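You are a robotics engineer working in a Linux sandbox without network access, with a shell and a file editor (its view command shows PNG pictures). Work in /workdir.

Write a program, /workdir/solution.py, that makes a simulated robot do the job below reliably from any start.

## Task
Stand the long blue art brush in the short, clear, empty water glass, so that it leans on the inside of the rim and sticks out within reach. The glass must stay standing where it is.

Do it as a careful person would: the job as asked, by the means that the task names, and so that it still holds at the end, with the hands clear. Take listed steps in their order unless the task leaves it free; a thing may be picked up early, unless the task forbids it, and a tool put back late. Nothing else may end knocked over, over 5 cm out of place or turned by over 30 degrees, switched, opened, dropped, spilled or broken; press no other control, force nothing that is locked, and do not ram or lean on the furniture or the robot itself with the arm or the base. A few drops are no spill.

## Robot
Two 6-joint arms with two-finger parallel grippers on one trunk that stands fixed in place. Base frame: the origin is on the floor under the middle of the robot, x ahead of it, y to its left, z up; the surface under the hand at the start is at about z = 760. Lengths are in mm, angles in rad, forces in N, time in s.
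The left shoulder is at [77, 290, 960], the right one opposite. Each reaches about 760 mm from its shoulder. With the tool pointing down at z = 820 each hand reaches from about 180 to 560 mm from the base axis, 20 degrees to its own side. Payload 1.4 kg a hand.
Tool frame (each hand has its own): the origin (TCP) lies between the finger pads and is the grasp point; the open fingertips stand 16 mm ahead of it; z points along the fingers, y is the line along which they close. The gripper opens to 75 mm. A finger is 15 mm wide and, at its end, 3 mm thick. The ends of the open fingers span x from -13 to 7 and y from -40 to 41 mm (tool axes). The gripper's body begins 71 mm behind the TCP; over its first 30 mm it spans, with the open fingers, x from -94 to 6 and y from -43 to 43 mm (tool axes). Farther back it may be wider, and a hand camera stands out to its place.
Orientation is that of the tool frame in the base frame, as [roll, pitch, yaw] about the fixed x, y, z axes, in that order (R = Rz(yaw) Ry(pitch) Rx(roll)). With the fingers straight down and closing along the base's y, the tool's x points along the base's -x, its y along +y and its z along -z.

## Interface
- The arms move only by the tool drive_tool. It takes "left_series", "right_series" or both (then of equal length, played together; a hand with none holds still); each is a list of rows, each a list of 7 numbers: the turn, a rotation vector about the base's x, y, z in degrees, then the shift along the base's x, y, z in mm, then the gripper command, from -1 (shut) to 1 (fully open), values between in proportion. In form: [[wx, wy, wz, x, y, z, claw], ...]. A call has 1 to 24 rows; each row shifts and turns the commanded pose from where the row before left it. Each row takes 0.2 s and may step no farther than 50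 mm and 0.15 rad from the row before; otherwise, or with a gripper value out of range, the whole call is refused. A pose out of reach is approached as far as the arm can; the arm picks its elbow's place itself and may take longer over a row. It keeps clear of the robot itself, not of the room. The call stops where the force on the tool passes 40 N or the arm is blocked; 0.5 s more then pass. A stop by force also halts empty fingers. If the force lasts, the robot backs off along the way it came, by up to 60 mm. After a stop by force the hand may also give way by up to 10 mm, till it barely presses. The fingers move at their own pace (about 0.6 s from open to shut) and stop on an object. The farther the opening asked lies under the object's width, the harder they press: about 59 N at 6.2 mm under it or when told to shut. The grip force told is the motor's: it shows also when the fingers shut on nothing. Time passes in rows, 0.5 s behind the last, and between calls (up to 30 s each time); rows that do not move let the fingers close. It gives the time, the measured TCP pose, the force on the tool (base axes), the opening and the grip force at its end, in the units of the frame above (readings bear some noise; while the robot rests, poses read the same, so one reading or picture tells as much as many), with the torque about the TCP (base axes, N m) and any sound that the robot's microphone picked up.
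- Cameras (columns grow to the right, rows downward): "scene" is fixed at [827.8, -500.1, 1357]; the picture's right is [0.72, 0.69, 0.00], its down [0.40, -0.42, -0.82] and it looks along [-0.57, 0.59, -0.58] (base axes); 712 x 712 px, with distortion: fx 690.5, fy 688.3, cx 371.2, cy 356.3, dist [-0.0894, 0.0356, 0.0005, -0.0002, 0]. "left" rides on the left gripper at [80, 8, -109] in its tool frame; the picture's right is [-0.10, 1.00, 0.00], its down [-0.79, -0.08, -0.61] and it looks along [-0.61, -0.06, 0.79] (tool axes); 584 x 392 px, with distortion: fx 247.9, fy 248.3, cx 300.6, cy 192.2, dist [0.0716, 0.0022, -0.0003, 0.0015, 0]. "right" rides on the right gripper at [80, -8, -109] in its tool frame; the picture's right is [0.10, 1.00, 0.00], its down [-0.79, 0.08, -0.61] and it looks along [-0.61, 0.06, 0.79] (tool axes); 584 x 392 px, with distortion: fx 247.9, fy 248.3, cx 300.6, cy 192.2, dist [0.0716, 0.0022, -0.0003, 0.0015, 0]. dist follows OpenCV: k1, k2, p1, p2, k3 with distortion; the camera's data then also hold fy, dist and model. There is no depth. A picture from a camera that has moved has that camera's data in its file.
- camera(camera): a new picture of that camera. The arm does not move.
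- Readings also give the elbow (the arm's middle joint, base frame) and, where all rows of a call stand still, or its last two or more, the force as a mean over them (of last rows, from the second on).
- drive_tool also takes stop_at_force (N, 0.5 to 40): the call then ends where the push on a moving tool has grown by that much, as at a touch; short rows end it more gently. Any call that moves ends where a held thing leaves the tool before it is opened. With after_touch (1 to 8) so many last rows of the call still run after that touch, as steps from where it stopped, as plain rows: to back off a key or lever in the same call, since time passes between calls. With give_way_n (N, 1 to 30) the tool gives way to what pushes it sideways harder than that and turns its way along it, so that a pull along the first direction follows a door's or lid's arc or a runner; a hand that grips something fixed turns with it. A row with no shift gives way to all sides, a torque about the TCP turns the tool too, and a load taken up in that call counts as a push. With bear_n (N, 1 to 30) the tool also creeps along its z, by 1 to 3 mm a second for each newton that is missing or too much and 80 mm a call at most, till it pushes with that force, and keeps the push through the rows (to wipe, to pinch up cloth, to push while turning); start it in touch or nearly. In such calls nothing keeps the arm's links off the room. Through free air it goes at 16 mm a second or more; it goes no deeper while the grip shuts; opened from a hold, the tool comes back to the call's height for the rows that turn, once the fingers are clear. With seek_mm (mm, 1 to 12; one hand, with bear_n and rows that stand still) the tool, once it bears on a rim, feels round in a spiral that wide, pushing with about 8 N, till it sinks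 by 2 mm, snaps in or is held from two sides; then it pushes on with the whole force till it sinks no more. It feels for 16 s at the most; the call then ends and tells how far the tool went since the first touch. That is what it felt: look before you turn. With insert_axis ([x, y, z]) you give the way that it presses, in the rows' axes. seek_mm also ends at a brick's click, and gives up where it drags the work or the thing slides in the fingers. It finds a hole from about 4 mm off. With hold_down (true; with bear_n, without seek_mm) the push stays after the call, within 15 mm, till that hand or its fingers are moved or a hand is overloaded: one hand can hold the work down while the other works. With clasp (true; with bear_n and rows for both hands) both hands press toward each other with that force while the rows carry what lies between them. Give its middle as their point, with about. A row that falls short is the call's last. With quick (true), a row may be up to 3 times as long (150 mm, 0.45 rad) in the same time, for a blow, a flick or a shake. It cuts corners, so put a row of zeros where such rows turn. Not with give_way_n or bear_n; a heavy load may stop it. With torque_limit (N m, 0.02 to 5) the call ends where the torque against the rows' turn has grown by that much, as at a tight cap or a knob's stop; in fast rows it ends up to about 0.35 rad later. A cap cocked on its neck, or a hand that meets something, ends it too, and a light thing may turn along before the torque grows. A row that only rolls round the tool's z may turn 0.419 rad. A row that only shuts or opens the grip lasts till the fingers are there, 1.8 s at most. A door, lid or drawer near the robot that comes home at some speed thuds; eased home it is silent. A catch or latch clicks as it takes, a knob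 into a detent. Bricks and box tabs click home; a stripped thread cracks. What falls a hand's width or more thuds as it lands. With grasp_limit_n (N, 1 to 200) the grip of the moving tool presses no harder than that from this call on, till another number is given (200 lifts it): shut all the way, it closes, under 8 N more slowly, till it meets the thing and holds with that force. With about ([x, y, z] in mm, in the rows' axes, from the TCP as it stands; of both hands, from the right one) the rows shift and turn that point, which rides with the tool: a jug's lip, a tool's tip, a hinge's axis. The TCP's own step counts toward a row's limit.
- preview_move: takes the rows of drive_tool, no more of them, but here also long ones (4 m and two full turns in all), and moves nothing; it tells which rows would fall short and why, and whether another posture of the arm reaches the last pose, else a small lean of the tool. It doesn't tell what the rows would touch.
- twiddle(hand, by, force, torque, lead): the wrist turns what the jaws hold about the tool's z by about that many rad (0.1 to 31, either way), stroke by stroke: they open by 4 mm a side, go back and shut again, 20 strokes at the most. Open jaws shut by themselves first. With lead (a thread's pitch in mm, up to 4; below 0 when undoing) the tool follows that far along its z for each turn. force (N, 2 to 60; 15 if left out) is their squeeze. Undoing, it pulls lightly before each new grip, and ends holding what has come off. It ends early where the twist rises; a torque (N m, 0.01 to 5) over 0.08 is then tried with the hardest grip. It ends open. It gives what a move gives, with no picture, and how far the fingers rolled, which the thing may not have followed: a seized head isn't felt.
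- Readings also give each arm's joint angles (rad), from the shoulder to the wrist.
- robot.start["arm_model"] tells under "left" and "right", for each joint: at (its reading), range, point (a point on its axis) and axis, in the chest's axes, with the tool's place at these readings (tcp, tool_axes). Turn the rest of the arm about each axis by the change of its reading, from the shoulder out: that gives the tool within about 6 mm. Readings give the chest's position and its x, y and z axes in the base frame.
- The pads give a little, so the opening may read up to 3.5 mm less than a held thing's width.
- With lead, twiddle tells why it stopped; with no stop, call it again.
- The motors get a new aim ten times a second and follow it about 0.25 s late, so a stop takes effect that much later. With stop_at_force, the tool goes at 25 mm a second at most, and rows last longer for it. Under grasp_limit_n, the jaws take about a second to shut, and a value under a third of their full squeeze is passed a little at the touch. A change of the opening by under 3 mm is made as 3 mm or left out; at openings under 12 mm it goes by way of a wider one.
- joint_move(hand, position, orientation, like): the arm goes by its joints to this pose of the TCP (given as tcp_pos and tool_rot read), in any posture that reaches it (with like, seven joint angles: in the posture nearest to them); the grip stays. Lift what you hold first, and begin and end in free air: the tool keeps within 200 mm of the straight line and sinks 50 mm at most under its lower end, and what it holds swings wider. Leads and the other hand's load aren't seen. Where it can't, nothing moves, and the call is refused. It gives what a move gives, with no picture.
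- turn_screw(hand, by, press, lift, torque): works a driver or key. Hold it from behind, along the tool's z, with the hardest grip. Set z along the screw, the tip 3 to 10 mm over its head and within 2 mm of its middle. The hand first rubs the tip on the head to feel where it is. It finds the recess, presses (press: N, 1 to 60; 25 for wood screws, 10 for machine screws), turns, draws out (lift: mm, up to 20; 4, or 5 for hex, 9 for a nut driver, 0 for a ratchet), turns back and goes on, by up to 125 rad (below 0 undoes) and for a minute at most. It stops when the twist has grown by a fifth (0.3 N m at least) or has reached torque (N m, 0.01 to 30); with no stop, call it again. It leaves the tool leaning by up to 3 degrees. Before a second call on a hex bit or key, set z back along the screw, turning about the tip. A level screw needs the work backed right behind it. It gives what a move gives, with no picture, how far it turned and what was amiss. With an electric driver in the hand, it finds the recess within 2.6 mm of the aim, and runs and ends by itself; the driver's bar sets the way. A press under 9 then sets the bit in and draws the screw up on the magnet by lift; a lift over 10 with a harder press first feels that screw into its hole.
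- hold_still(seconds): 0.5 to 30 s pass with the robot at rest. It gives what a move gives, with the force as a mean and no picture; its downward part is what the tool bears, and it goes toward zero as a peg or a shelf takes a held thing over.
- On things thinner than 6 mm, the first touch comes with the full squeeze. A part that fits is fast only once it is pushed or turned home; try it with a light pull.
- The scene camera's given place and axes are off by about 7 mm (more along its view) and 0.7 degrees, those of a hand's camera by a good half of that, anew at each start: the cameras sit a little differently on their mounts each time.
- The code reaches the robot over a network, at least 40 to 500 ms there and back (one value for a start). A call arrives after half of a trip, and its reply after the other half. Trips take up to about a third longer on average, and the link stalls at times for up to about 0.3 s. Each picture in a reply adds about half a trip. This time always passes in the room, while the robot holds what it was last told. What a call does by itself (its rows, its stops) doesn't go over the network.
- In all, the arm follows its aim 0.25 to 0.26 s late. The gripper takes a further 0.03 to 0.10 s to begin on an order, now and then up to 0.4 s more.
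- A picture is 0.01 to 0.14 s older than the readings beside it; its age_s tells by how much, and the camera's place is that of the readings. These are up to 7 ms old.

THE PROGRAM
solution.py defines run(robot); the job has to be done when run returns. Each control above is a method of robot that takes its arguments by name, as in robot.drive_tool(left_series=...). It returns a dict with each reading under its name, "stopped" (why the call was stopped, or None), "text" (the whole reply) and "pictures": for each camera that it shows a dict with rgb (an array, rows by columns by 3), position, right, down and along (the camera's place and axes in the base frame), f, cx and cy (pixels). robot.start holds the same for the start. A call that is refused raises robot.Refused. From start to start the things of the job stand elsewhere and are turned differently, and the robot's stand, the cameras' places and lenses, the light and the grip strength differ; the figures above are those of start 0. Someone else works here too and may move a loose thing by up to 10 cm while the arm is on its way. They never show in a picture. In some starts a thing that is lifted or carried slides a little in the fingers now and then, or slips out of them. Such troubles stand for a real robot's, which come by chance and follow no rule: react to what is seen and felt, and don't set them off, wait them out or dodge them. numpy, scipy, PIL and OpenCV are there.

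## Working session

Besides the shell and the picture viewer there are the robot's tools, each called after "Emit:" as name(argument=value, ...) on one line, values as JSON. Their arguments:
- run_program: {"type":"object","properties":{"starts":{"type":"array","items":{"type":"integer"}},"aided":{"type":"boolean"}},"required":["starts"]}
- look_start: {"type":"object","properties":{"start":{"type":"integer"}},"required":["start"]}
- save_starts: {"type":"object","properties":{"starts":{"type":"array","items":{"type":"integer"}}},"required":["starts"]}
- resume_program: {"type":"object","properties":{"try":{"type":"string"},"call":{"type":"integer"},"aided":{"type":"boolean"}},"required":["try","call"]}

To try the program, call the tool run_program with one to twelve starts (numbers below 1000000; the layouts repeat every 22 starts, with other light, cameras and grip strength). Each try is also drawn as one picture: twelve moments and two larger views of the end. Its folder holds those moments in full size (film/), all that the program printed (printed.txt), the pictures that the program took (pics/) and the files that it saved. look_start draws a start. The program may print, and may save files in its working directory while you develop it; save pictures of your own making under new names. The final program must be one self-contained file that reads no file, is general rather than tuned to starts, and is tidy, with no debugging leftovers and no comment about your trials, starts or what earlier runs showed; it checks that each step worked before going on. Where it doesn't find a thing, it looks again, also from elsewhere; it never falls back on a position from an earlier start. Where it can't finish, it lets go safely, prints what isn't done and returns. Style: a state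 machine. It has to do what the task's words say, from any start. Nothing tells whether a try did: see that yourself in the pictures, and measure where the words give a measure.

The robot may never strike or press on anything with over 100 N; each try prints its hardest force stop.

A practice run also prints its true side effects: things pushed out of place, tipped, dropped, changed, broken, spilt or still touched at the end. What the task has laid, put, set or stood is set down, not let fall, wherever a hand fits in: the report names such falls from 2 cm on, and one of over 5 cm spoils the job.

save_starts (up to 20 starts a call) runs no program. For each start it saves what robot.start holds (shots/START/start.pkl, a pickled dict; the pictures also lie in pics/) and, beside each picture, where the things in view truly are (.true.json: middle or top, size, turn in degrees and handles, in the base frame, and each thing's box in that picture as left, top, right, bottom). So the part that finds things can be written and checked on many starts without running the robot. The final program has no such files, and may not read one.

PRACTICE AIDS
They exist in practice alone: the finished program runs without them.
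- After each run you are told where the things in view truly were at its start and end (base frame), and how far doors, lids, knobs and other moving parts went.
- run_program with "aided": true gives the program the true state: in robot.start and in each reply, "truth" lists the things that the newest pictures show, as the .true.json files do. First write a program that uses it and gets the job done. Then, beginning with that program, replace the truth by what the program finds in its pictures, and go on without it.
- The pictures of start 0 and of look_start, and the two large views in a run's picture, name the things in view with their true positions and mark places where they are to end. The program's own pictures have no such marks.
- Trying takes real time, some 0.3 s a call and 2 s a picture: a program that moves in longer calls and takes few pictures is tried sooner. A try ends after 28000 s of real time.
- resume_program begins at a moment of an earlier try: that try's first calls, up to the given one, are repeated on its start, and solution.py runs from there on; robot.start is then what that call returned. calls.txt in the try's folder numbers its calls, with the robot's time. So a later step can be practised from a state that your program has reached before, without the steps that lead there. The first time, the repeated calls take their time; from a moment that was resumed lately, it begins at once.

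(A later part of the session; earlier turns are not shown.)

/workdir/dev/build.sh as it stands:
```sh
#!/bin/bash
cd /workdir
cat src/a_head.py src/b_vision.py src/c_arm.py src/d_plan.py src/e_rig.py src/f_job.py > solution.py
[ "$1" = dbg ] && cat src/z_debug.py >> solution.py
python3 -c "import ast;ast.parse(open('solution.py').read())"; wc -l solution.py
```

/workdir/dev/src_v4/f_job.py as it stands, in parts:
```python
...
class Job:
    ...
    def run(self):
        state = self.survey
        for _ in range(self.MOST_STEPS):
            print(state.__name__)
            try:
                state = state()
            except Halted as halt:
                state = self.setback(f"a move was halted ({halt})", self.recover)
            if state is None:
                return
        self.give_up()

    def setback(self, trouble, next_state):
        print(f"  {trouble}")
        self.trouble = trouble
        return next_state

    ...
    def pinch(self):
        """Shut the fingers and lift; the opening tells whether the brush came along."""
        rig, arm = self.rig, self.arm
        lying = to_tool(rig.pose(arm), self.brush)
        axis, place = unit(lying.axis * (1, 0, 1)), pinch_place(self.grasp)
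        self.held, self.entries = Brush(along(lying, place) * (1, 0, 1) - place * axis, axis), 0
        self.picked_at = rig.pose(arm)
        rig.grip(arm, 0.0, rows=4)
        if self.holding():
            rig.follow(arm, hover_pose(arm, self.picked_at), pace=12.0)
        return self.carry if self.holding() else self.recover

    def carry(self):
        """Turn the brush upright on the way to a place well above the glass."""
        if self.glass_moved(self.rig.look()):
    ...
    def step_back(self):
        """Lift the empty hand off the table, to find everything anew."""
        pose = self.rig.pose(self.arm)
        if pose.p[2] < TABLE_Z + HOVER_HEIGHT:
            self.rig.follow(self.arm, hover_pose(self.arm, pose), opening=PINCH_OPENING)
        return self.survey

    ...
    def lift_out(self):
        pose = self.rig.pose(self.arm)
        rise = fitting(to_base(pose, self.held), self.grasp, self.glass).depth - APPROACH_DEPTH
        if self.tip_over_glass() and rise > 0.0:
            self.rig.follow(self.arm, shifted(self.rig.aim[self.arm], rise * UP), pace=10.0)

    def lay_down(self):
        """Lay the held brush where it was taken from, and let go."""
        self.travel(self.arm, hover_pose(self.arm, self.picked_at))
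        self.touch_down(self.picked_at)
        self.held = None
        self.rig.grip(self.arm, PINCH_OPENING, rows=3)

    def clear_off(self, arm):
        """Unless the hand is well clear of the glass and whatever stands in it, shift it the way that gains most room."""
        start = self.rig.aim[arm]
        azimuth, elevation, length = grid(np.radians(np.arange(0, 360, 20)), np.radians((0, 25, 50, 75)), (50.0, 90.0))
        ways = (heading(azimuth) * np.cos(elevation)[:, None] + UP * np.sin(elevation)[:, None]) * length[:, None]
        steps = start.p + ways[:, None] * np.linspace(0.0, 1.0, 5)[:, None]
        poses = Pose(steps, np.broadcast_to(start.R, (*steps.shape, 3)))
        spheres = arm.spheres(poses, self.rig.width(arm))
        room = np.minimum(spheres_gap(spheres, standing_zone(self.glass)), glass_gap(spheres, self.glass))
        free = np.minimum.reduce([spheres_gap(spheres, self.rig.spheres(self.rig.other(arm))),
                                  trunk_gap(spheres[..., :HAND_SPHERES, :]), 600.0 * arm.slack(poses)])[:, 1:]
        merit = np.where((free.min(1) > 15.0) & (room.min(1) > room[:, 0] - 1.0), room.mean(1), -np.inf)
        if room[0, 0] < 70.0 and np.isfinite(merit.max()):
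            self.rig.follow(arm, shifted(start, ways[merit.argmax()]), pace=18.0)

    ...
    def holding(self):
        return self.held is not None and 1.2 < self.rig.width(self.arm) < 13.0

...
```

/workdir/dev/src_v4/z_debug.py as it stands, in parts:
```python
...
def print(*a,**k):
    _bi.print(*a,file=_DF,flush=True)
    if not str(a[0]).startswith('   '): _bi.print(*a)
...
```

```bash
cd /workdir && python3 - <<'E'
import re
p='src/f_job.py'; s=open(p).read()
s=s.replace('''"""Unless the hand is well clear of the glass and whatever stands in it, shift it the way that gains most room."""''',
 '''"""Unless the hand is well clear of the glass and what stands in it, shift it the way that gains most room."""''')
s=s.replace('''                state = self.setback(f"a move was halted ({halt})", self.recover)
''','''                state = self.setback(f"a move was halted ({halt})", self.recover)
            except ValueError as error:
                state = self.setback(f"a fit or a plan had no solution ({error})", self.recover)
''')
s=s.replace('''        if self.holding():
            with suppress(Halted):
                self.lift_out()
                self.lay_down()
                self.step_back()
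''','''        """Lay the brush back if it is still held, and say what is not done."""
        for _ in range(3):
            if self.holding():
                with suppress(Halted):
                    self.lift_out()
                    self.lay_down()
                    self.step_back()
''')
open(p,'w').write(s)
for i,p in enumerate(['a_head','b_vision','c_arm','d_plan','e_rig','f_job']):
    p=f'src/{p}.py'; s=open(p).read().strip('\n')+'\n'
    open(p,'w').write(('\n\n' if i else '')+s)
E
dev/build.sh && python3 - <<'E'
import re
src=open('/workdir/solution.py').read()
for i,l in enumerate(src.split('\n'),1):
    if len(l)>120: print('long',i,len(l))
for m in re.finditer(r'\n\n\n\n',src): print('triple blank',src[:m.start()].count('\n'))
for m in re.finditer(r'[^\n]\n\n# ---',src): print('single blank before section',src[:m.start()].count('\n'))
print(re.findall(r'truth|debug|pickle|open\(|imwrite|\.save',src))
E
sed -n 84,100p solution.py; tail -5 solution.py; md5sum solution.py
```

```text
1491 solution.py
[]
    line = points - eye[..., None, :]
    centres = spheres[..., :3] - eye[..., None, :]
    length = norm(line)[..., None]
    ahead = (line / length) @ np.swapaxes(centres, -1, -2)
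    nearest = np.clip(ahead, 0.0, length)
    square = np.sum(centres ** 2, -1)[..., None, :] - 2 * ahead * nearest + nearest ** 2
    return (np.sqrt(np.maximum(square, 0.0)) - spheres[..., None, :, 3]).min(-1)


# ------------------------------------------------------------------ vision

BrushSighting = namedtuple("BrushSighting", "normal span ends marks strength")
BrushSighting.__doc__ = """The plane through the camera that holds the brush, the stretch of the handle that
shows, the rays to the ends of that stretch, which of them are the handle's own ends, and the blue seen (pixels)."""
RimSighting = namedtuple("RimSighting", "eye normals ring cover")
RimSighting.__doc__ = """The camera's place, the outward normals of planes through it that touch the rim,
the rim's points as this camera would have them, and the share of the rim that was seen."""
        return agreeing_fit(seen, guess, self.glass, Doubt(4.0, 0.08, 2.0), pinch_place(self.grasp)) if seen else None


def run(robot):
    Job(robot).run()
ded1de50dd90b60489fe946581c3c8ac  solution.py
```

Emit:
run_program(starts=[220,221,222,223,224,225,226,227,228,229,230], aided=false)

```text
start 220: the program ran to its end; ended at 74 s after 42 calls; force stops 0; side effects: none; picture: runs/014_start220/film.png
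truly, at the start (base frame, mm): art brush middle [565.0, 149.0, 765.0], turned -13.0 degrees; water jar top [344.0, -184.0, 769.0], turned 98.0 degrees; brush water glass middle [344.0, -184.0, 815.0], turned 98.0 degrees; pink dye pad lid middle [447.0, -315.0, 778.0], turned -111.0 degrees; pink dye ink pad middle [447.0, -315.0, 773.0], turned -111.0 degrees; coral dye pad lid middle [433.0, -353.0, 778.0], turned -111.0 degrees; coral dye ink pad middle [433.0, -353.0, 773.0], turned -111.0 degrees; yellow blending tool middle [322.0, -399.0, 796.0], turned -135.0 degrees; orange card flap middle [573.0, -255.0, 768.0], turned to -0.0 degrees (shut 0.0, open 178.0); pink blending tool middle [371.0, -449.0, 796.0], turned -135.0 degrees; orange greeting card middle [593.0, -293.0, 767.0], turned -156.0 degrees; wooden stamp middle [233.0, -453.0, 772.0], turned -127.0 degrees; yellow pigment pad lid middle [531.0, -415.0, 815.0], turned -164.0 degrees; yellow pigment ink pad middle [531.0, -415.0, 809.0], turned -164.0 degrees; red pigment pad lid middle [533.0, -414.0, 797.0], turned -159.0 degrees; red pigment ink pad middle [533.0, -414.0, 791.0], turned -159.0 degrees
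truly, at the end (base frame, mm): art brush middle [330.0, -161.0, 868.0], turned -54.0 degrees; water jar top [344.0, -184.0, 769.0], turned 98.0 degrees; yellow blending tool middle [322.0, -399.0, 796.0], turned -135.0 degrees; coral dye pad lid middle [433.0, -353.0, 778.0], turned -111.0 degrees; pink blending tool middle [371.0, -449.0, 796.0], turned -135.0 degrees; brush water glass middle [344.0, -184.0, 815.0], turned 98.0 degrees; pink dye pad lid middle [447.0, -315.0, 778.0], turned -111.0 degrees; coral dye ink pad middle [433.0, -353.0, 773.0], turned -111.0 degrees; pink dye ink pad middle [447.0, -315.0, 773.0], turned -111.0 degrees; yellow pigment pad lid middle [531.0, -415.0, 815.0], turned -164.0 degrees; yellow pigment ink pad middle [531.0, -415.0, 809.0], turned -164.0 degrees; red pigment pad lid middle [533.0, -414.0, 797.0], turned -159.0 degrees; red pigment ink pad middle [533.0, -414.0, 791.0], turned -159.0 degrees; wooden stamp middle [290.0, -488.0, 772.0], turned -141.0 degrees; green pigment pad lid middle [534.0, -411.0, 779.0], turned -157.0 degrees; wooden stamp middle [233.0, -453.0, 772.0], turned -127.0 degrees
truly, parts that move: orange card flap turns from 0 (shut) to 178 (open) degrees: -0 at the start, -0 to -0 on the way, -0 at the end
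survey
plan
post_lookout
approach
descend
pinch
carry
aim
insert
release
verify
finish
Done: the brush stands in the glass and leans on the rim.

start 221: the program ran to its end; ended at 96 s after 63 calls; force stops 0; side effects: none; picture: runs/014_start221/film.png
truly, at the start (base frame, mm): art brush middle [493.0, 49.0, 765.0], turned 127.0 degrees; water jar top [409.0, -7.0, 769.0], turned -176.0 degrees; brush water glass middle [409.0, -7.0, 815.0], turned -176.0 degrees; yellow blending tool middle [357.0, -364.0, 796.0], turned -135.0 degrees; pink dye pad lid middle [483.0, -280.0, 778.0], turned -111.0 degrees; pink dye ink pad middle [483.0, -280.0, 773.0], turned -111.0 degrees; coral dye pad lid middle [468.0, -318.0, 778.0], turned -111.0 degrees; coral dye ink pad middle [468.0, -318.0, 773.0], turned -111.0 degrees; wooden stamp middle [269.0, -417.0, 772.0], turned -127.0 degrees; pink blending tool middle [407.0, -414.0, 796.0], turned -135.0 degrees; wooden stamp middle [325.0, -453.0, 772.0], turned -141.0 degrees
truly, at the end (base frame, mm): art brush middle [399.0, 19.0, 869.0], turned 130.0 degrees; water jar top [409.0, -7.0, 769.0], turned -176.0 degrees; pink dye pad lid middle [483.0, -280.0, 778.0], turned -111.0 degrees; brush water glass middle [409.0, -7.0, 815.0], turned -176.0 degrees; pink dye ink pad middle [483.0, -280.0, 773.0], turned -111.0 degrees; orange card flap middle [608.0, -219.0, 768.0], turned to -0.0 degrees (shut 0.0, open 178.0); coral dye pad lid middle [468.0, -318.0, 778.0], turned -111.0 degrees; coral dye ink pad middle [468.0, -318.0, 773.0], turned -111.0 degrees; yellow pigment pad lid middle [567.0, -380.0, 815.0], turned -164.0 degrees; yellow pigment ink pad middle [567.0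, -380.0, 809.0], turned -164.0 degrees; glass craft mat middle [702.0, -210.0, 763.0], turned -135.0 degrees; yellow blending tool middle [357.0, -364.0, 796.0], turned -135.0 degrees; dragonfly greeting card front middle [739.0, -175.0, 771.0], turned to -0.0 degrees (shut 0.0, open 178.0); dragonfly greeting card middle [739.0, -175.0, 769.0], turned -130.0 degrees; wooden stamp middle [269.0, -417.0, 772.0], turned -127.0 degrees; flower folder flap middle [844.0, -60.0, 774.0], turned to -0.0 degrees (shut 0.0, open 178.0)
truly, parts that move: orange card flap turns from 0 (shut) to 178 (open) degrees: -0 at the start, -0 to -0 on the way, -0 at the end; pale pink greeting card front turns from 0 (shut) to 178 (open) degrees: -0 at the start, -0 to -0 on the way, -0 at the end; dragonfly greeting card front turns from 0 (shut) to 178 (open) degrees: -0 at the start, -0 to -0 on the way, -0 at the end; leaf folder flap turns from 0 (shut) to 178 (open) degrees: -0 at the start, -0 to -0 on the way, -0 at the end; flower folder flap turns from 0 (shut) to 178 (open) degrees: -0 at the start, -0 to -0 on the way, -0 at the end
survey
plan
post_lookout
approach
descend
pinch
carry
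  a move was halted (stopped in row 6 (left hand): the held thing left the tool; the commanded pose is now the measured one)
recover
  the brush is not in the fingers
step_back
survey
plan
post_lookout
approach
descend
pinch
carry
aim
insert
release
verify
finish
Done: the brush stands in the glass and leans on the rim.

start 222: the program ran to its end; ended at 62 s after 43 calls; force stops 0; side effects: none; picture: runs/014_start222/film.png
truly, at the start (base frame, mm): art brush middle [540.0, 71.0, 765.0], turned -132.0 degrees; water jar top [440.0, -148.0, 769.0], turned -110.0 degrees; brush water glass middle [440.0, -148.0, 815.0], turned -110.0 degrees; yellow blending tool middle [392.0, -400.0, 796.0], turned -135.0 degrees; pink dye pad lid middle [518.0, -315.0, 778.0], turned -111.0 degrees; pink dye ink pad middle [518.0, -315.0, 773.0], turned -111.0 degrees; coral dye pad lid middle [503.0, -354.0, 778.0], turned -111.0 degrees; coral dye ink pad middle [503.0, -354.0, 773.0], turned -111.0 degrees; pink blending tool middle [442.0, -449.0, 796.0], turned -135.0 degrees; wooden stamp middle [304.0, -453.0, 772.0], turned -127.0 degrees; wooden stamp middle [361.0, -488.0, 772.0], turned -141.0 degrees; orange card flap middle [643.0, -255.0, 768.0], turned to -0.0 degrees (shut 0.0, open 178.0); yellow pigment pad lid middle [602.0, -416.0, 815.0], turned -164.0 degrees; yellow pigment ink pad middle [602.0, -416.0, 809.0], turned -164.0 degrees; red pigment pad lid middle [604.0, -414.0, 797.0], turned -159.0 degrees; white blending tool middle [494.0, -496.0, 796.0], turned -135.0 degrees
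truly, at the end (base frame, mm): art brush middle [413.0, -143.0, 868.0], turned 175.0 degrees; water jar top [440.0, -148.0, 769.0], turned -110.0 degrees; brush water glass middle [440.0, -148.0, 815.0], turned -110.0 degrees; yellow blending tool middle [392.0, -400.0, 796.0], turned -135.0 degrees; pink dye pad lid middle [518.0, -315.0, 778.0], turned -111.0 degrees; coral dye pad lid middle [503.0, -354.0, 778.0], turned -111.0 degrees; pink dye ink pad middle [518.0, -315.0, 773.0], turned -111.0 degrees; coral dye ink pad middle [503.0, -354.0, 773.0], turned -111.0 degrees; pink blending tool middle [442.0, -449.0, 796.0], turned -135.0 degrees; wooden stamp middle [361.0, -488.0, 772.0], turned -141.0 degrees; orange card flap middle [643.0, -255.0, 768.0], turned to -0.0 degrees (shut 0.0, open 178.0); white blending tool middle [494.0, -496.0, 796.0], turned -135.0 degrees
truly, parts that move: orange card flap turns from 0 (shut) to 178 (open) degrees: -0 at the start, -0 to -0 on the way, -0 at the end; dragonfly greeting card front turns from 0 (shut) to 178 (open) degrees: -0 at the start, -0 to -0 on the way, -0 at the end; leaf folder flap turns from 0 (shut) to 178 (open) degrees: -0 at the start, -0 to -0 on the way, -0 at the end; flower folder flap turns from 0 (shut) to 178 (open) degrees: -0 at the start, -0 to -0 on the way, -0 at the end; pale pink greeting card front turns from 0 (shut) to 178 (open) degrees: -0 at the start, -0 to -0 on the way, -0 at the end
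survey
plan
post_lookout
approach
descend
pinch
carry
aim
insert
release
verify
finish
Done: the brush stands in the glass and leans on the rim.

start 223: the program ran to its end; ended at 94 s after 61 calls; force stops 0; side effects: none; picture: runs/014_start223/film.png
truly, at the start (base frame, mm): art brush middle [627.0, 128.0, 765.0], turned -142.0 degrees; water jar top [455.0, 6.0, 769.0], turned 116.0 degrees; brush water glass middle [455.0, 6.0, 815.0], turned 116.0 degrees; pink dye pad lid middle [483.0, -280.0, 778.0], turned -111.0 degrees; yellow blending tool middle [357.0, -364.0, 796.0], turned -135.0 degrees; pink dye ink pad middle [483.0, -280.0, 773.0], turned -111.0 degrees; coral dye pad lid middle [468.0, -318.0, 778.0], turned -111.0 degrees; coral dye ink pad middle [468.0, -318.0, 773.0], turned -111.0 degrees; wooden stamp middle [269.0, -417.0, 772.0], turned -127.0 degrees; pink blending tool middle [407.0, -414.0, 796.0], turned -135.0 degrees; orange card flap middle [608.0, -219.0, 768.0], turned to -0.0 degrees (shut 0.0, open 178.0); wooden stamp middle [325.0, -452.0, 772.0], turned -141.0 degrees
truly, at the end (base frame, mm): art brush middle [645.0, 102.0, 764.0], turned -146.0 degrees; water jar top [455.0, 6.0, 769.0], turned 116.0 degrees; brush water glass middle [455.0, 6.0, 815.0], turned 116.0 degrees; leaf folder flap middle [846.0, -12.0, 769.0], turned to -0.0 degrees (shut 0.0, open 178.0); leaf embossing folder middle [846.0, -12.0, 767.0], turned -104.0 degrees; orange card flap middle [608.0, -219.0, 768.0], turned to -0.0 degrees (shut 0.0, open 178.0); pink dye pad lid middle [483.0, -280.0, 778.0], turned -111.0 degrees; flower folder flap middle [844.0, -60.0, 774.0], turned to -0.0 degrees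 (shut 0.0, open 178.0); flower embossing folder middle [844.0, -60.0, 772.0], turned -113.0 degrees; pink dye ink pad middle [483.0, -280.0, 773.0], turned -111.0 degrees; orange greeting card middle [629.0, -258.0, 767.0], turned -156.0 degrees; coral dye pad lid middle [468.0, -318.0, 778.0], turned -111.0 degrees; dragonfly greeting card front middle [739.0, -175.0, 771.0], turned to -0.0 degrees (shut 0.0, open 178.0); dragonfly greeting card middle [739.0, -175.0, 769.0], turned -130.0 degrees; coral dye ink pad middle [468.0, -318.0, 773.0], turned -111.0 degrees; leaf folder sleeve middle [876.0, -20.0, 768.0], turned -104.0 degrees
truly, parts that move: orange card flap turns from 0 (shut) to 178 (open) degrees: -0 at the start, -0 to -0 on the way, -0 at the end; dragonfly greeting card front turns from 0 (shut) to 178 (open) degrees: -0 at the start, -0 to -0 on the way, -0 at the end; pale pink greeting card front turns from 0 (shut) to 178 (open) degrees: -0 at the start, -0 to -0 on the way, -0 at the end; leaf folder flap turns from 0 (shut) to 178 (open) degrees: -0 at the start, -0 to -0 on the way, -0 at the end; flower folder flap turns from 0 (shut) to 178 (open) degrees: -0 at the start, -0 to -0 on the way, -0 at the end; peach card blank front turns from 0 (shut) to 178 (open) degrees: 2.4 at the start, 2.4 to 2.4 on the way, 2.4 at the end
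survey
plan
post_lookout
approach
plan
post_lookout
approach
descend
pinch
recover
  the brush is not in the fingers
step_back
survey
plan
post_lookout
approach
plan
post_lookout
approach
descend
pinch
recover
  the brush is not in the fingers
step_back
survey
plan
post_lookout
approach
plan
  neither hand can take the brush where it lies and reach the glass
give_up
Not done: the brush is not known to stand in the glass; neither hand can take the brush where it lies and reach the glass.

start 224: the program ran to its end; ended at 56 s after 41 calls; force stops 0; side effects: none; picture: runs/014_start224/film.png
truly, at the start (base frame, mm): art brush middle [623.0, 62.0, 765.0], turned 161.0 degrees; water jar top [536.0, -98.0, 769.0], turned 60.0 degrees; brush water glass middle [536.0, -98.0, 815.0], turned 60.0 degrees; yellow blending tool middle [392.0, -400.0, 796.0], turned -135.0 degrees; pink dye pad lid middle [518.0, -315.0, 778.0], turned -111.0 degrees; pink dye ink pad middle [518.0, -315.0, 773.0], turned -111.0 degrees; coral dye pad lid middle [503.0, -354.0, 778.0], turned -111.0 degrees; coral dye ink pad middle [503.0, -354.0, 773.0], turned -111.0 degrees; wooden stamp middle [304.0, -453.0, 772.0], turned -127.0 degrees; pink blending tool middle [442.0, -449.0, 796.0], turned -135.0 degrees; wooden stamp middle [361.0, -488.0, 772.0], turned -141.0 degrees; orange card flap middle [643.0, -255.0, 768.0], turned to -0.0 degrees (shut 0.0, open 178.0); yellow pigment pad lid middle [602.0, -416.0, 815.0], turned -164.0 degrees; white blending tool middle [494.0, -496.0, 796.0], turned -135.0 degrees; yellow pigment ink pad middle [602.0, -416.0, 809.0], turned -164.0 degrees; red pigment pad lid middle [604.0, -414.0, 797.0],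 turned -159.0 degrees
truly, at the end (base frame, mm): art brush middle [525.0, -73.0, 869.0], turned 116.0 degrees; water jar top [536.0, -98.0, 769.0], turned 60.0 degrees; yellow pigment pad lid middle [602.0, -416.0, 815.0], turned -164.0 degrees; pink dye pad lid middle [518.0, -315.0, 778.0], turned -111.0 degrees; yellow pigment ink pad middle [602.0, -416.0, 809.0], turned -164.0 degrees; orange card flap middle [643.0, -255.0, 768.0], turned to -0.0 degrees (shut 0.0, open 178.0); pink dye ink pad middle [518.0, -315.0, 773.0], turned -111.0 degrees; red pigment pad lid middle [604.0, -414.0, 797.0], turned -159.0 degrees; orange greeting card middle [664.0, -293.0, 767.0], turned -156.0 degrees; coral dye pad lid middle [503.0, -354.0, 778.0], turned -111.0 degrees; brush water glass middle [536.0, -98.0, 815.0], turned 60.0 degrees; red pigment ink pad middle [604.0, -414.0, 791.0], turned -159.0 degrees; green pigment pad lid middle [605.0, -411.0, 779.0], turned -157.0 degrees; green pigment ink pad middle [605.0, -411.0, 773.0], turned -157.0 degrees; pale pink greeting card front middle [736.0, -320.0, 771.0], turned to -0.0 degrees (shut 0.0, open 178.0); pale pink greeting card middle [735.0, -320.0, 770.0], turned -149.0 degrees
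truly, parts that move: orange card flap turns from 0 (shut) to 178 (open) degrees: -0 at the start, -0 to -0 on the way, -0 at the end; pale pink greeting card front turns from 0 (shut) to 178 (open) degrees: -0 at the start, -0 to -0 on the way, -0 at the end
survey
plan
post_lookout
approach
descend
pinch
carry
aim
insert
release
verify
finish
Done: the brush stands in the glass and leans on the rim.

start 225: the program ran to its end; ended at 69 s after 44 calls; force stops 0; side effects: none; picture: runs/014_start225/film.png
truly, at the start (base frame, mm): art brush middle [483.0, 84.0, 765.0], turned -101.0 degrees; brush water glass middle [355.0, -116.0, 815.0], turned 17.0 degrees; pink dye pad lid middle [483.0, -351.0, 778.0], turned -111.0 degrees; pink dye ink pad middle [483.0, -351.0, 773.0], turned -111.0 degrees; coral dye pad lid middle [468.0, -389.0, 778.0], turned -111.0 degrees; coral dye ink pad middle [468.0, -389.0, 773.0], turned -111.0 degrees; yellow blending tool middle [357.0, -435.0, 796.0], turned -135.0 degrees; orange card flap middle [608.0, -290.0, 768.0], turned to -0.0 degrees (shut 0.0, open 178.0); pink blending tool middle [407.0, -484.0, 796.0], turned -135.0 degrees; orange greeting card middle [629.0, -328.0, 767.0], turned -156.0 degrees; wooden stamp middle [269.0, -488.0, 772.0], turned -127.0 degrees; yellow pigment pad lid middle [567.0, -451.0, 815.0], turned -164.0 degrees; yellow pigment ink pad middle [567.0, -451.0, 809.0], turned -164.0 degrees; red pigment pad lid middle [569.0, -450.0, 797.0], turned -159.0 degrees; red pigment ink pad middle [569.0, -450.0, 791.0], turned -159.0 degrees; green pigment pad lid middle [569.0, -446.0, 779.0], turned -157.0 degrees
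truly, at the end (base frame, mm): art brush middle [330.0, -125.0, 869.0], turned -159.0 degrees; water jar top [355.0, -116.0, 769.0], turned 17.0 degrees; pink dye pad lid middle [483.0, -351.0, 778.0], turned -111.0 degrees; pink dye ink pad middle [483.0, -351.0, 773.0], turned -111.0 degrees; coral dye pad lid middle [468.0, -389.0, 778.0], turned -111.0 degrees; brush water glass middle [355.0, -116.0, 815.0], turned 17.0 degrees; yellow blending tool middle [357.0, -435.0, 796.0], turned -135.0 degrees; orange card flap middle [608.0, -290.0, 768.0], turned to -0.0 degrees (shut 0.0, open 178.0); pink blending tool middle [407.0, -484.0, 796.0], turned -135.0 degrees; orange greeting card middle [629.0, -328.0, 767.0], turned -156.0 degrees; green pigment pad lid middle [569.0, -446.0, 779.0], turned -157.0 degrees; green pigment ink pad middle [569.0, -446.0, 773.0], turned -157.0 degrees; glass craft mat middle [702.0, -281.0, 763.0], turned -135.0 degrees; pale pink greeting card front middle [700.0, -355.0, 771.0], turned to -0.0 degrees (shut 0.0, open 178.0); pale pink greeting card middle [700.0, -355.0, 770.0], turned -149.0 degrees; wooden stamp middle [269.0, -488.0, 772.0], turned -127.0 degrees
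truly, parts that move: orange card flap turns from 0 (shut) to 178 (open) degrees: -0 at the start, -0 to -0 on the way, -0 at the end; pale pink greeting card front turns from 0 (shut) to 178 (open) degrees: -0 at the start, -0 to -0 on the way, -0 at the end; dragonfly greeting card front turns from 0 (shut) to 178 (open) degrees: -0 at the start, -0 to -0 on the way, -0 at the end
survey
plan
post_lookout
approach
descend
pinch
carry
aim
insert
release
verify
finish
Done: the brush stands in the glass and leans on the rim.

start 226: the program ran to its end; ended at 66 s after 51 calls; force stops 0; side effects: none; picture: runs/014_start226/film.png
truly, at the start (base frame, mm): art brush middle [482.0, 1.0, 765.0], turned -4.0 degrees; water jar top [397.0, -212.0, 769.0], turned -32.0 degrees; brush water glass middle [397.0, -212.0, 815.0], turned -32.0 degrees; yellow blending tool middle [357.0, -435.0, 796.0], turned -135.0 degrees; pink dye pad lid middle [483.0, -351.0, 778.0], turned -111.0 degrees; pink dye ink pad middle [483.0, -351.0, 773.0], turned -111.0 degrees; coral dye pad lid middle [468.0, -389.0, 778.0], turned -111.0 degrees; coral dye ink pad middle [468.0, -389.0, 773.0], turned -111.0 degrees; pink blending tool middle [407.0, -484.0, 796.0], turned -135.0 degrees; wooden stamp middle [269.0, -488.0, 772.0], turned -127.0 degrees; wooden stamp middle [325.0, -523.0, 772.0], turned -141.0 degrees; yellow pigment pad lid middle [567.0, -451.0, 815.0], turned -164.0 degrees; orange card flap middle [608.0, -290.0, 768.0], turned to -0.0 degrees (shut 0.0, open 178.0); yellow pigment ink pad middle [567.0, -451.0, 809.0], turned -164.0 degrees; white blending tool middle [458.0, -532.0, 796.0], turned -135.0 degrees; red pigment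 ink pad middle [569.0, -450.0, 791.0], turned -159.0 degrees
truly, at the end (base frame, mm): art brush middle [387.0, -187.0, 869.0], turned 98.0 degrees; water jar top [397.0, -212.0, 769.0], turned -32.0 degrees; brush water glass middle [397.0, -212.0, 815.0], turned -32.0 degrees; pink dye pad lid middle [483.0, -351.0, 778.0], turned -111.0 degrees; yellow blending tool middle [357.0, -435.0, 796.0], turned -135.0 degrees; pink dye ink pad middle [483.0, -351.0, 773.0], turned -111.0 degrees; coral dye pad lid middle [468.0, -389.0, 778.0], turned -111.0 degrees; coral dye ink pad middle [468.0, -389.0, 773.0], turned -111.0 degrees; wooden stamp middle [269.0, -488.0, 772.0], turned -127.0 degrees; pink blending tool middle [407.0, -484.0, 796.0], turned -135.0 degrees; orange card flap middle [608.0, -290.0, 768.0], turned to -0.0 degrees (shut 0.0, open 178.0); yellow pigment pad lid middle [567.0, -451.0, 815.0], turned -164.0 degrees; orange greeting card middle [629.0, -328.0, 767.0], turned -156.0 degrees; yellow pigment ink pad middle [567.0, -451.0, 809.0], turned -164.0 degrees; red pigment pad lid middle [569.0, -450.0, 797.0], turned -159.0 degrees; red pigment ink pad middle [569.0, -450.0, 791.0], turned -159.0 degrees
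truly, parts that move: orange card flap turns from 0 (shut) to 178 (open) degrees: -0 at the start, -0 to -0 on the way, -0 at the end; dragonfly greeting card front turns from 0 (shut) to 178 (open) degrees: -0 at the start, -0 to -0 on the way, -0 at the end; leaf folder flap turns from 0 (shut) to 178 (open) degrees: -0 at the start, -0 to -0 on the way, -0 at the end; flower folder flap turns from 0 (shut) to 178 (open) degrees: -0 at the start, -0 to -0 on the way, -0 at the end; pale pink greeting card front turns from 0 (shut) to 178 (open) degrees: -0 at the start, -0 to -0 on the way, -0 at the end
survey
plan
post_lookout
approach
descend
  the brush is not under the hand
step_back
survey
plan
post_lookout
approach
descend
pinch
carry
aim
insert
release
verify
finish
Done: the brush stands in the glass and leans on the rim.

start 227: the program ran to its end; ended at 57 s after 41 calls; force stops 0; side effects: none; picture: runs/014_start227/film.png
truly, at the start (base frame, mm): art brush middle [421.0, 107.0, 765.0], turned 51.0 degrees; water jar top [371.0, -42.0, 769.0], turned 37.0 degrees; brush water glass middle [371.0, -42.0, 815.0], turned 37.0 degrees; pink dye pad lid middle [412.0, -280.0, 778.0], turned -111.0 degrees; pink dye ink pad middle [412.0, -280.0, 773.0], turned -111.0 degrees; coral dye pad lid middle [397.0, -318.0, 778.0], turned -111.0 degrees; yellow blending tool middle [286.0, -364.0, 796.0], turned -135.0 degrees; coral dye ink pad middle [397.0, -318.0, 773.0], turned -111.0 degrees; orange card flap middle [537.0, -219.0, 768.0], turned to -0.0 degrees (shut 0.0, open 178.0); pink blending tool middle [336.0, -414.0, 796.0], turned -135.0 degrees; wooden stamp middle [198.0, -417.0, 772.0], turned -127.0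 degrees; orange greeting card middle [558.0, -258.0, 767.0], turned -156.0 degrees; yellow pigment pad lid middle [496.0, -380.0, 815.0], turned -164.0 degrees; yellow pigment ink pad middle [496.0, -380.0, 809.0], turned -164.0 degrees; red pigment pad lid middle [498.0, -379.0, 797.0], turned -159.0 degrees; red pigment ink pad middle [498.0, -379.0, 791.0], turned -159.0 degrees
truly, at the end (base frame, mm): art brush middle [349.0, -57.0, 868.0], turned -141.0 degrees; water jar top [371.0, -42.0, 769.0], turned 37.0 degrees; orange card flap middle [537.0, -219.0, 768.0], turned to -0.0 degrees (shut 0.0, open 178.0); pink dye pad lid middle [412.0, -280.0, 778.0], turned -111.0 degrees; brush water glass middle [371.0, -42.0, 815.0], turned 37.0 degrees; pink dye ink pad middle [412.0, -280.0, 773.0], turned -111.0 degrees; glass craft mat middle [631.0, -210.0, 763.0], turned -135.0 degrees; dragonfly greeting card front middle [669.0, -175.0, 771.0], turned to -0.0 degrees (shut 0.0, open 178.0); dragonfly greeting card middle [668.0, -175.0, 769.0], turned -130.0 degrees; flower folder flap middle [773.0, -60.0, 774.0], turned to -0.0 degrees (shut 0.0, open 178.0); flower embossing folder middle [773.0, -60.0, 772.0], turned -113.0 degrees; leaf folder flap middle [775.0, -12.0, 769.0], turned to -0.0 degrees (shut 0.0, open 178.0); leaf embossing folder middle [775.0, -12.0, 767.0], turned -104.0 degrees; flower folder sleeve middle [803.0, -72.0, 773.0], turned -113.0 degrees; leaf folder sleeve middle [806.0, -20.0, 768.0], turned -104.0 degrees
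truly, parts that move: orange card flap turns from 0 (shut) to 178 (open) degrees: -0 at the start, -0 to -0 on the way, -0 at the end; dragonfly greeting card front turns from 0 (shut) to 178 (open) degrees: -0 at the start, -0 to -0 on the way, -0 at the end; pale pink greeting card front turns from 0 (shut) to 178 (open) degrees: -0 at the start, -0 to -0 on the way, -0 at the end; flower folder flap turns from 0 (shut) to 178 (open) degrees: -0 at the start, -0 to -0 on the way, -0 at the end; leaf folder flap turns from 0 (shut) to 178 (open) degrees: -0 at the start, -0 to -0 on the way, -0 at the end; peach card blank front turns from 0 (shut) to 178 (open) degrees: 2.4 at the start, 2.4 to 2.4 on the way, 2.4 at the end
survey
plan
post_lookout
approach
descend
pinch
carry
aim
insert
release
verify
finish
Done: the brush stands in the glass and leans on the rim.

start 228: the program ran to its end; ended at 68 s after 41 calls; force stops 0; side effects: none; picture: runs/014_start228/film.png
truly, at the start (base frame, mm): art brush middle [540.0, 49.0, 765.0], turned -22.0 degrees; water jar top [419.0, -47.0, 769.0], turned -75.0 degrees; brush water glass middle [419.0, -47.0, 815.0], turned -75.0 degrees; yellow blending tool middle [357.0, -364.0, 796.0], turned -135.0 degrees; pink dye pad lid middle [483.0, -280.0, 778.0], turned -111.0 degrees; pink dye ink pad middle [483.0, -280.0, 773.0], turned -111.0 degrees; coral dye pad lid middle [468.0, -318.0, 778.0], turned -111.0 degrees; coral dye ink pad middle [468.0, -318.0, 773.0], turned -111.0 degrees; wooden stamp middle [269.0, -417.0, 772.0], turned -127.0 degrees; pink blending tool middle [407.0, -414.0, 796.0], turned -135.0 degrees; wooden stamp middle [325.0, -453.0, 772.0], turned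 -141.0 degrees; orange card flap middle [608.0, -219.0, 768.0], turned to -0.0 degrees (shut 0.0, open 178.0); yellow pigment pad lid middle [567.0, -380.0, 815.0], turned -164.0 degrees; yellow pigment ink pad middle [567.0, -380.0, 809.0], turned -164.0 degrees; red pigment pad lid middle [569.0, -379.0, 797.0], turned -159.0 degrees; white blending tool middle [458.0, -461.0, 796.0], turned -135.0 degrees
truly, at the end (base frame, mm): art brush middle [392.0, -38.0, 868.0], turned -32.0 degrees; water jar top [419.0, -47.0, 769.0], turned -75.0 degrees; brush water glass middle [419.0, -47.0, 815.0], turned -75.0 degrees; pink dye pad lid middle [483.0, -280.0, 778.0], turned -111.0 degrees; yellow pigment pad lid middle [567.0, -380.0, 815.0], turned -164.0 degrees; pink dye ink pad middle [483.0, -280.0, 773.0], turned -111.0 degrees; yellow pigment ink pad middle [567.0, -380.0, 809.0], turned -164.0 degrees; coral dye pad lid middle [468.0, -318.0, 778.0], turned -111.0 degrees; orange card flap middle [608.0, -219.0, 768.0], turned to -0.0 degrees (shut 0.0, open 178.0); red pigment pad lid middle [569.0, -379.0, 797.0], turned -159.0 degrees; red pigment ink pad middle [569.0, -379.0, 791.0], turned -159.0 degrees; orange greeting card middle [629.0, -258.0, 767.0], turned -156.0 degrees; green pigment pad lid middle [569.0, -375.0, 779.0], turned -157.0 degrees; green pigment ink pad middle [569.0, -375.0, 773.0], turned -157.0 degrees; yellow blending tool middle [357.0, -364.0, 796.0], turned -135.0 degrees; pink blending tool middle [407.0, -414.0, 796.0], turned -135.0 degrees
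truly, parts that move: orange card flap turns from 0 (shut) to 178 (open) degrees: -0 at the start, -0 to -0 on the way, -0 at the end
survey
plan
post_lookout
approach
descend
pinch
carry
aim
insert
release
verify
finish
Done: the brush stands in the glass and leans on the rim.

start 229: the program ran to its end; ended at 56 s after 42 calls; force stops 0; side effects: none; picture: runs/014_start229/film.png
truly, at the start (base frame, mm): art brush middle [622.0, 113.0, 765.0], turned 86.0 degrees; water jar top [429.0, -40.0, 769.0], turned -139.0 degrees; brush water glass middle [429.0, -40.0, 815.0], turned -139.0 degrees; pink dye pad lid middle [447.0, -315.0, 778.0], turned -111.0 degrees; pink dye ink pad middle [447.0, -315.0, 773.0], turned -111.0 degrees; coral dye pad lid middle [433.0, -354.0, 778.0], turned -111.0 degrees; coral dye ink pad middle [433.0, -354.0, 773.0], turned -111.0 degrees; yellow blending tool middle [322.0, -400.0, 796.0], turned -135.0 degrees; orange card flap middle [573.0, -255.0, 768.0], turned to -0.0 degrees (shut 0.0, open 178.0); orange greeting card middle [593.0, -293.0, 767.0], turned -156.0 degrees; pink blending tool middle [371.0, -449.0, 796.0], turned -135.0 degrees; yellow pigment pad lid middle [531.0, -416.0, 815.0], turned -164.0 degrees; yellow pigment ink pad middle [531.0, -416.0, 809.0], turned -164.0 degrees; wooden stamp middle [233.0, -453.0, 772.0], turned -127.0 degrees; red pigment pad lid middle [533.0, -414.0, 797.0], turned -159.0 degrees; red pigment ink pad middle [533.0, -414.0, 791.0], turned -159.0 degrees
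truly, at the end (base frame, mm): art brush middle [409.0, -21.0, 869.0], turned 147.0 degrees; water jar top [429.0, -40.0, 769.0], turned -139.0 degrees; orange card flap middle [573.0, -255.0, 768.0], turned to -0.0 degrees (shut 0.0, open 178.0); brush water glass middle [429.0, -40.0, 815.0], turned -139.0 degrees; orange greeting card middle [593.0, -293.0, 767.0], turned -156.0 degrees; pink dye pad lid middle [447.0, -315.0, 778.0], turned -111.0 degrees; pink dye ink pad middle [447.0, -315.0, 773.0], turned -111.0 degrees; glass craft mat middle [666.0, -246.0, 763.0], turned -135.0 degrees; coral dye pad lid middle [433.0, -354.0, 778.0], turned -111.0 degrees; dragonfly greeting card front middle [704.0, -210.0, 771.0], turned to -0.0 degrees (shut 0.0, open 178.0); dragonfly greeting card middle [704.0, -210.0, 769.0], turned -130.0 degrees; pale pink greeting card front middle [665.0, -320.0, 771.0], turned to -0.0 degrees (shut 0.0, open 178.0); yellow blending tool middle [322.0, -400.0, 796.0], turned -135.0 degrees; flower folder flap middle [809.0, -95.0, 774.0], turned to -0.0 degrees (shut 0.0, open 178.0); flower embossing folder middle [809.0, -95.0, 772.0], turned -113.0 degrees; leaf folder flap middle [810.0, -48.0, 769.0], turned to -0.0 degrees (shut 0.0, open 178.0)
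truly, parts that move: orange card flap turns from 0 (shut) to 178 (open) degrees: -0 at the start, -0 to -0 on the way, -0 at the end; dragonfly greeting card front turns from 0 (shut) to 178 (open) degrees: -0 at the start, -0 to -0 on the way, -0 at the end; pale pink greeting card front turns from 0 (shut) to 178 (open) degrees: -0 at the start, -0 to -0 on the way, -0 at the end; flower folder flap turns from 0 (shut) to 178 (open) degrees: -0 at the start, -0 to -0 on the way, -0 at the end; leaf folder flap turns from 0 (shut) to 178 (open) degrees: -0 at the start, -0 to -0 on the way, -0 at the end; peach card blank front turns from 0 (shut) to 178 (open) degrees: 2.4 at the start, 2.4 to 2.4 on the way, 2.4 at the end
survey
plan
post_lookout
approach
descend
pinch
carry
aim
insert
release
verify
finish
Done: the brush stands in the glass and leans on the rim.

start 230: the program ran to its end; ended at 63 s after 44 calls; force stops 0; side effects: none; picture: runs/014_start230/film.png
truly, at the start (base frame, mm): art brush middle [506.0, 103.0, 765.0], turned -79.0 degrees; water jar top [386.0, -114.0, 769.0], turned -49.0 degrees; brush water glass middle [386.0, -114.0, 815.0], turned -49.0 degrees; yellow blending tool middle [357.0, -364.0, 796.0], turned -135.0 degrees; pink dye pad lid middle [483.0, -280.0, 778.0], turned -111.0 degrees; pink dye ink pad middle [483.0, -280.0, 773.0], turned -111.0 degrees; coral dye pad lid middle [468.0, -318.0, 778.0], turned -111.0 degrees; coral dye ink pad middle [468.0, -318.0, 773.0], turned -111.0 degrees; wooden stamp middle [269.0, -417.0, 772.0], turned -127.0 degrees; pink blending tool middle [407.0, -414.0, 796.0], turned -135.0 degrees; orange card flap middle [608.0, -219.0, 768.0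], turned to -0.0 degrees (shut 0.0, open 178.0); wooden stamp middle [325.0, -452.0, 772.0], turned -141.0 degrees; yellow pigment pad lid middle [567.0, -380.0, 815.0], turned -164.0 degrees; yellow pigment ink pad middle [567.0, -380.0, 809.0], turned -164.0 degrees; red pigment pad lid middle [569.0, -379.0, 797.0], turned -159.0 degrees; orange greeting card middle [629.0, -258.0, 767.0], turned -156.0 degrees
truly, at the end (base frame, mm): art brush middle [358.0, -116.0, 868.0], turned -175.0 degrees; water jar top [386.0, -114.0, 769.0], turned -49.0 degrees; yellow blending tool middle [357.0, -364.0, 796.0], turned -135.0 degrees; wooden stamp middle [269.0, -417.0, 772.0], turned -127.0 degrees; brush water glass middle [386.0, -114.0, 815.0], turned -49.0 degrees; pink blending tool middle [407.0, -414.0, 796.0], turned -135.0 degrees; coral dye pad lid middle [468.0, -318.0, 778.0], turned -111.0 degrees; wooden stamp middle [325.0, -452.0, 772.0], turned -141.0 degrees; pink dye pad lid middle [483.0, -280.0, 778.0], turned -111.0 degrees; coral dye ink pad middle [468.0, -318.0, 773.0], turned -111.0 degrees; pink dye ink pad middle [483.0, -280.0, 773.0], turned -111.0 degrees; white blending tool middle [458.0, -461.0, 796.0], turned -135.0 degrees; yellow pigment pad lid middle [567.0, -380.0, 815.0], turned -164.0 degrees; yellow pigment ink pad middle [567.0, -380.0, 809.0], turned -164.0 degrees; red pigment pad lid middle [569.0, -379.0, 797.0], turned -159.0 degrees; red pigment ink pad middle [569.0, -379.0, 791.0], turned -159.0 degrees
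truly, parts that move: orange card flap turns from 0 (shut) to 178 (open) degrees: -0 at the start, -0 to -0 on the way, -0 at the end; dragonfly greeting card front turns from 0 (shut) to 178 (open) degrees: -0 at the start, -0 to -0 on the way, -0 at the end; leaf folder flap turns from 0 (shut) to 178 (open) degrees: -0 at the start, -0 to -0 on the way, -0 at the end; flower folder flap turns from 0 (shut) to 178 (open) degrees: -0 at the start, -0 to -0 on the way, -0 at the end; pale pink greeting card front turns from 0 (shut) to 178 (open) degrees: -0 at the start, -0 to -0 on the way, -0 at the end
survey
plan
post_lookout
approach
descend
pinch
carry
aim
insert
release
verify
finish
Done: the brush stands in the glass and leans on the rim.
```

View /workdir/runs/014_start223/film.png

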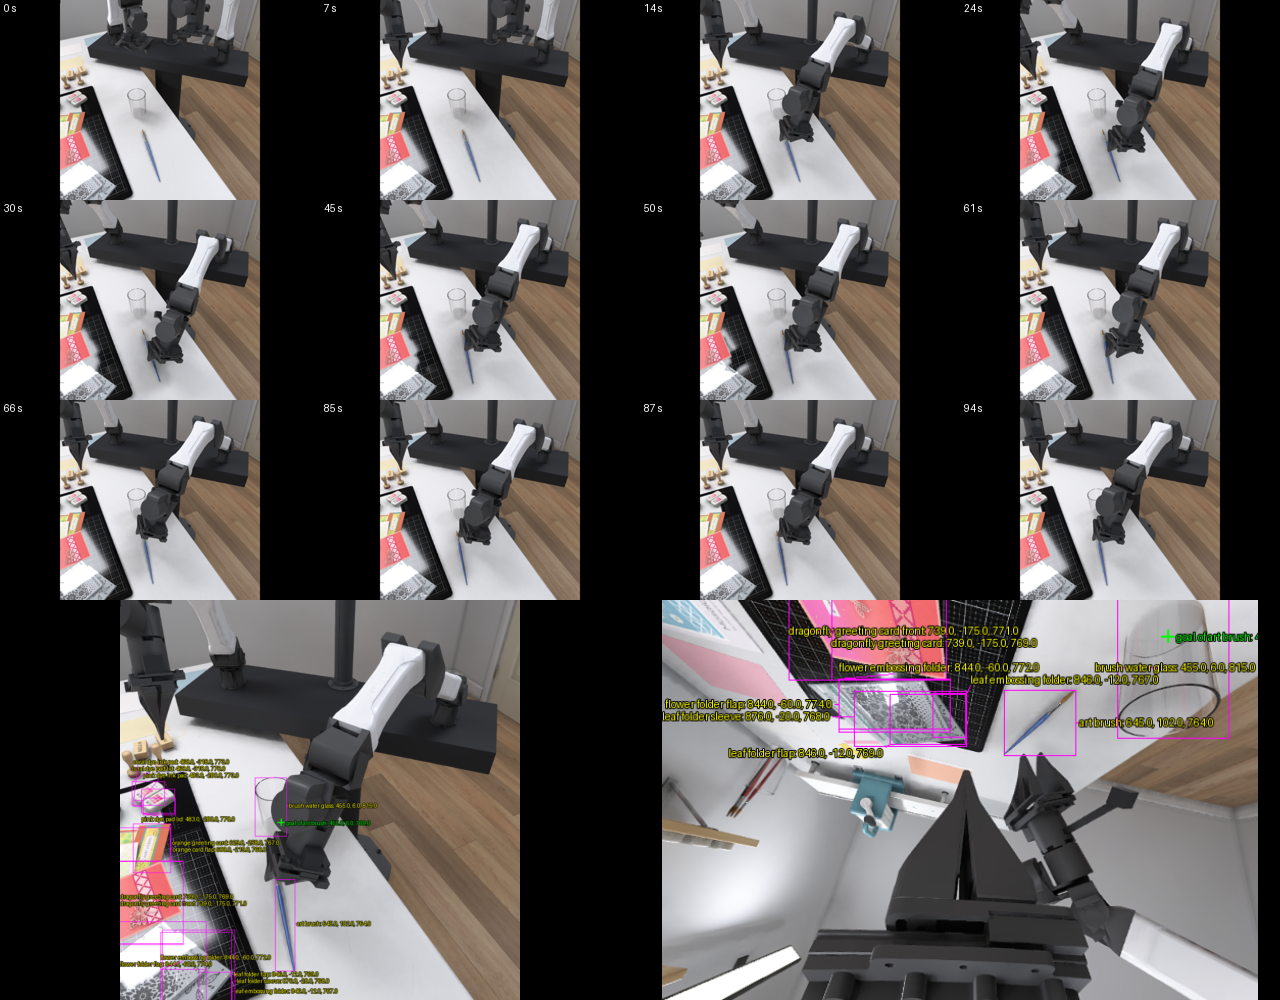

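```bash
cd /workdir && cat runs/014_start223/calls.txt | cut -c1-260; ls runs/014_start223 runs/014_start223/pics | head -100; cat runs/014_start221/printed.txt | head -30; cat src/z_debug.py
```

```text
1 0.3 s camera
2 2.3 s camera
3 6.2 s drive_tool
4 6.7 s camera
5 7.4 s camera
6 12.7 s drive_tool
7 13.1 s camera
8 13.8 s camera
9 15.3 s camera
10 17.9 s drive_tool
11 18.3 s camera
12 19.0 s camera
13 23.8 s drive_tool
14 24.2 s camera
15 25.0 s camera
16 27.7 s drive_tool
17 28.2 s camera
18 30.0 s drive_tool
19 31.4 s drive_tool
20 32.7 s drive_tool
21 34.9 s drive_tool
22 36.4 s drive_tool
23 37.8 s drive_tool
24 38.2 s camera
25 40.9 s drive_tool
26 42.7 s drive_tool
27 44.4 s drive_tool
28 44.9 s camera
29 45.9 s camera
30 47.0 s camera
31 49.3 s drive_tool
32 49.7 s camera
33 50.4 s camera
34 54.4 s drive_tool
35 54.9 s camera
36 55.6 s camera
37 57.1 s camera
38 59.6 s drive_tool
39 60.0 s camera
40 60.8 s camera
41 65.3 s drive_tool
42 65.8 s camera
43 66.5 s camera
44 69.1 s drive_tool
45 69.6 s camera
46 71.5 s drive_tool
47 72.9 s drive_tool
48 75.2 s drive_tool
49 76.8 s drive_tool
50 78.1 s drive_tool
51 78.6 s camera
52 81.1 s drive_tool
53 82.9 s drive_tool
54 84.6 s drive_tool
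55 85.1 s camera
56 86.6 s camera
57 87.6 s camera
58 88.3 s camera
59 92.6 s drive_tool
60 93.0 s camera
61 93.7 s camera
runs/014_start223:
calls.txt
film
film.png
pics
printed.txt
solution.py

runs/014_start223/pics:
000_left.json
000_left.png
000_right.json
000_right.png
000_scene.json
000_scene.png
001_scene.json
001_scene.png
002_scene.json
002_scene.png
004_right.json
004_right.png
005_scene.json
005_scene.png
008_left.json
008_left.png
009_scene.json
009_scene.png
010_scene.json
010_scene.png
012_right.json
012_right.png
013_scene.json
013_scene.png
015_left.json
015_left.png
017_scene.json
017_scene.png
019_left.json
019_left.png
028_left.json
028_left.png
033_scene.json
033_scene.png
034_left.json
034_left.png
035_scene.json
035_scene.png
037_right.json
037_right.png
038_scene.json
038_scene.png
040_left.json
040_left.png
041_scene.json
041_scene.png
042_scene.json
042_scene.png
044_right.json
044_right.png
045_scene.json
045_scene.png
047_left.json
047_left.png
049_scene.json
049_scene.png
051_left.json
051_left.png
059_left.json
059_left.png
064_scene.json
064_scene.png
065_scene.json
065_scene.png
066_right.json
066_right.png
067_scene.json
067_scene.png
069_left.json
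069_left.png
070_scene.json
070_scene.png
survey
plan
post_lookout
approach
descend
pinch
carry
  a move was halted (stopped in row 6 (left hand): the held thing left the tool; the commanded pose is now the measured one)
recover
  the brush is not in the fingers
step_back
survey
plan
post_lookout
approach
descend
pinch
carry
aim
insert
release
verify
finish
Done: the brush stands in the glass and leans on the rim.


# ---- dev hook
import pickle as _pk
np.set_printoptions(precision=1,suppress=True,linewidth=200)
import builtins as _bi
_DF=open('debug.txt','w')
def print(*a,**k):
    _bi.print(*a,file=_DF,flush=True)
    if not str(a[0]).startswith('   '): _bi.print(*a)
_LOG=[];_TR={};_N=[0]
def _truth():
    b=_TR.get('art brush');g=_TR.get('brush water glass')
    return b,g
class _Spy:
    def __init__(s,r): s._r=r;s.start=r.start;s.Refused=r.Refused;s._note(r.start)
    def _note(s,rep):
        for t in rep.get('truth') or []: _TR[t['name']]=t
    def __getattr__(s,n):
        f=getattr(s._r,n)
        def g(**k):
            rep=f(**k);s._note(rep);_N[0]+=1
            if n=='drive_tool':
                h='left' if 'left_series' in k else 'right'
                J=_JOB[0];arm=J.rig.arms[h=='right']
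                print('   #%d %s rows %d t %.1f'%(_N[0],h,len(k[h+'_series']),rep['clock']),'p',np.array(rep[h+'_tcp_pos']),'lag',np.array(rep[h+'_tcp_pos'])-J.rig.aim[arm].p,'tw %.3f'%norm(rotvec_between(J.rig.aim[arm].R,Rotation.from_euler('xyz',rep[h+'_tool_rot']).as_matrix())),'st %.0f'%arm.joints(J.rig.aim[arm])[1],'F',rep[h+'_wrist_force'],'w',rep[h+'_gripper_width'],rep['stopped'] or '',[l for l in rep['text'].split('\n') if 'sound' in l or 'short' in l] or '')
            if n=='camera' and _N[0]<3: print('     keys',list(rep))
            return rep
        return g
_JOB=[None]
_View=View
class View(_View):
    def __init__(s,pic,sph,tcp=None):
        _View.__init__(s,pic,sph,tcp);s.n=_N[0]
        _LOG.append(('view',s.n,{k:v for k,v in pic.items() if k!='rgb'},sph,tcp,dict(_TR)))
_see_brush=see_brush
def see_brush(view,guess,*a,**k):
    r=_see_brush(view,guess,*a,**k)
    _LOG.append(('see_brush',view.n,tuple(guess),a,k))
    return r
_see_rim=see_rim
def see_rim(view,glass):
    r=_see_rim(view,glass);_LOG.append(('see_rim',view.n,glass))
    if r is None or r.cover<.55: print('     rim #%d'%view.n,'hand' if view.on_hand else 'scene',r and ('%.2f'%r.cover,r.ring.mean(0)-glass))
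    return r
_Fit=Fit
class Fit(_Fit):
    def __init__(s,*a,**k):
        _Fit.__init__(s,*a,**k)
        c=along(s.brush,112.5)
        print('     seen',[('#%d'%v.n,'hand' if v.on_hand else 'scene',h and ([int(x) for x in h.span],list(h.marks),int(h.strength)),r and round(float(r.cover),2)) for v,h,r in s.sightings])
        print('     FIT mis %.1f'%s.misfit,'mid',c,'d',c-along(s.guess,112.5),'dang %.1f'%np.degrees(angle_between(s.brush.axis,s.guess.axis)),'glass',s.glass[:2],'corr',[(np.degrees(Rotation.from_matrix(R).as_rotvec()),t) for R,t in s.corrections])
        b,g=_truth()
        if not s.lying:
            bd=_JOB[0].grasp;J=_JOB[0];P=J.rig.pose(J.arm)
            print('       depth/astray/tip/rim',np.array(fitting(s.brush,bd,s.glass)),'pinch in tool',along(to_tool(P,s.brush),pinch_place(bd)),'axis',100*to_tool(P,s.brush).axis,'lean %.1f az %.0f'%(np.degrees(np.arccos(abs(s.brush.axis[2]))),np.degrees(np.arctan2(s.brush.axis[1],s.brush.axis[0]))))
        if b and g:
            print('       TRUE',b['centre'],b['yaw'],b['tilt'],b['size'],b['foot_top_z'],g['centre'][:2],'rel err',(c-s.glass*(1,1,0))-(np.array(b['centre'])-np.array(g['centre'])*(1,1,0)))
_plan_job=plan_job
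def plan_job(*a,**k):
    r=_plan_job(*a,**k)
    if r: print('     PLAN',r[0].side,r[1]._replace(pitch=round(np.degrees(r[1].pitch)),roll=round(np.degrees(r[1].roll))))
    return r
def run(robot):
    J=Job(_Spy(robot));_JOB[0]=J
    try: J.run()
    finally: _pk.dump(_LOG,open('log.pkl','wb'))
```

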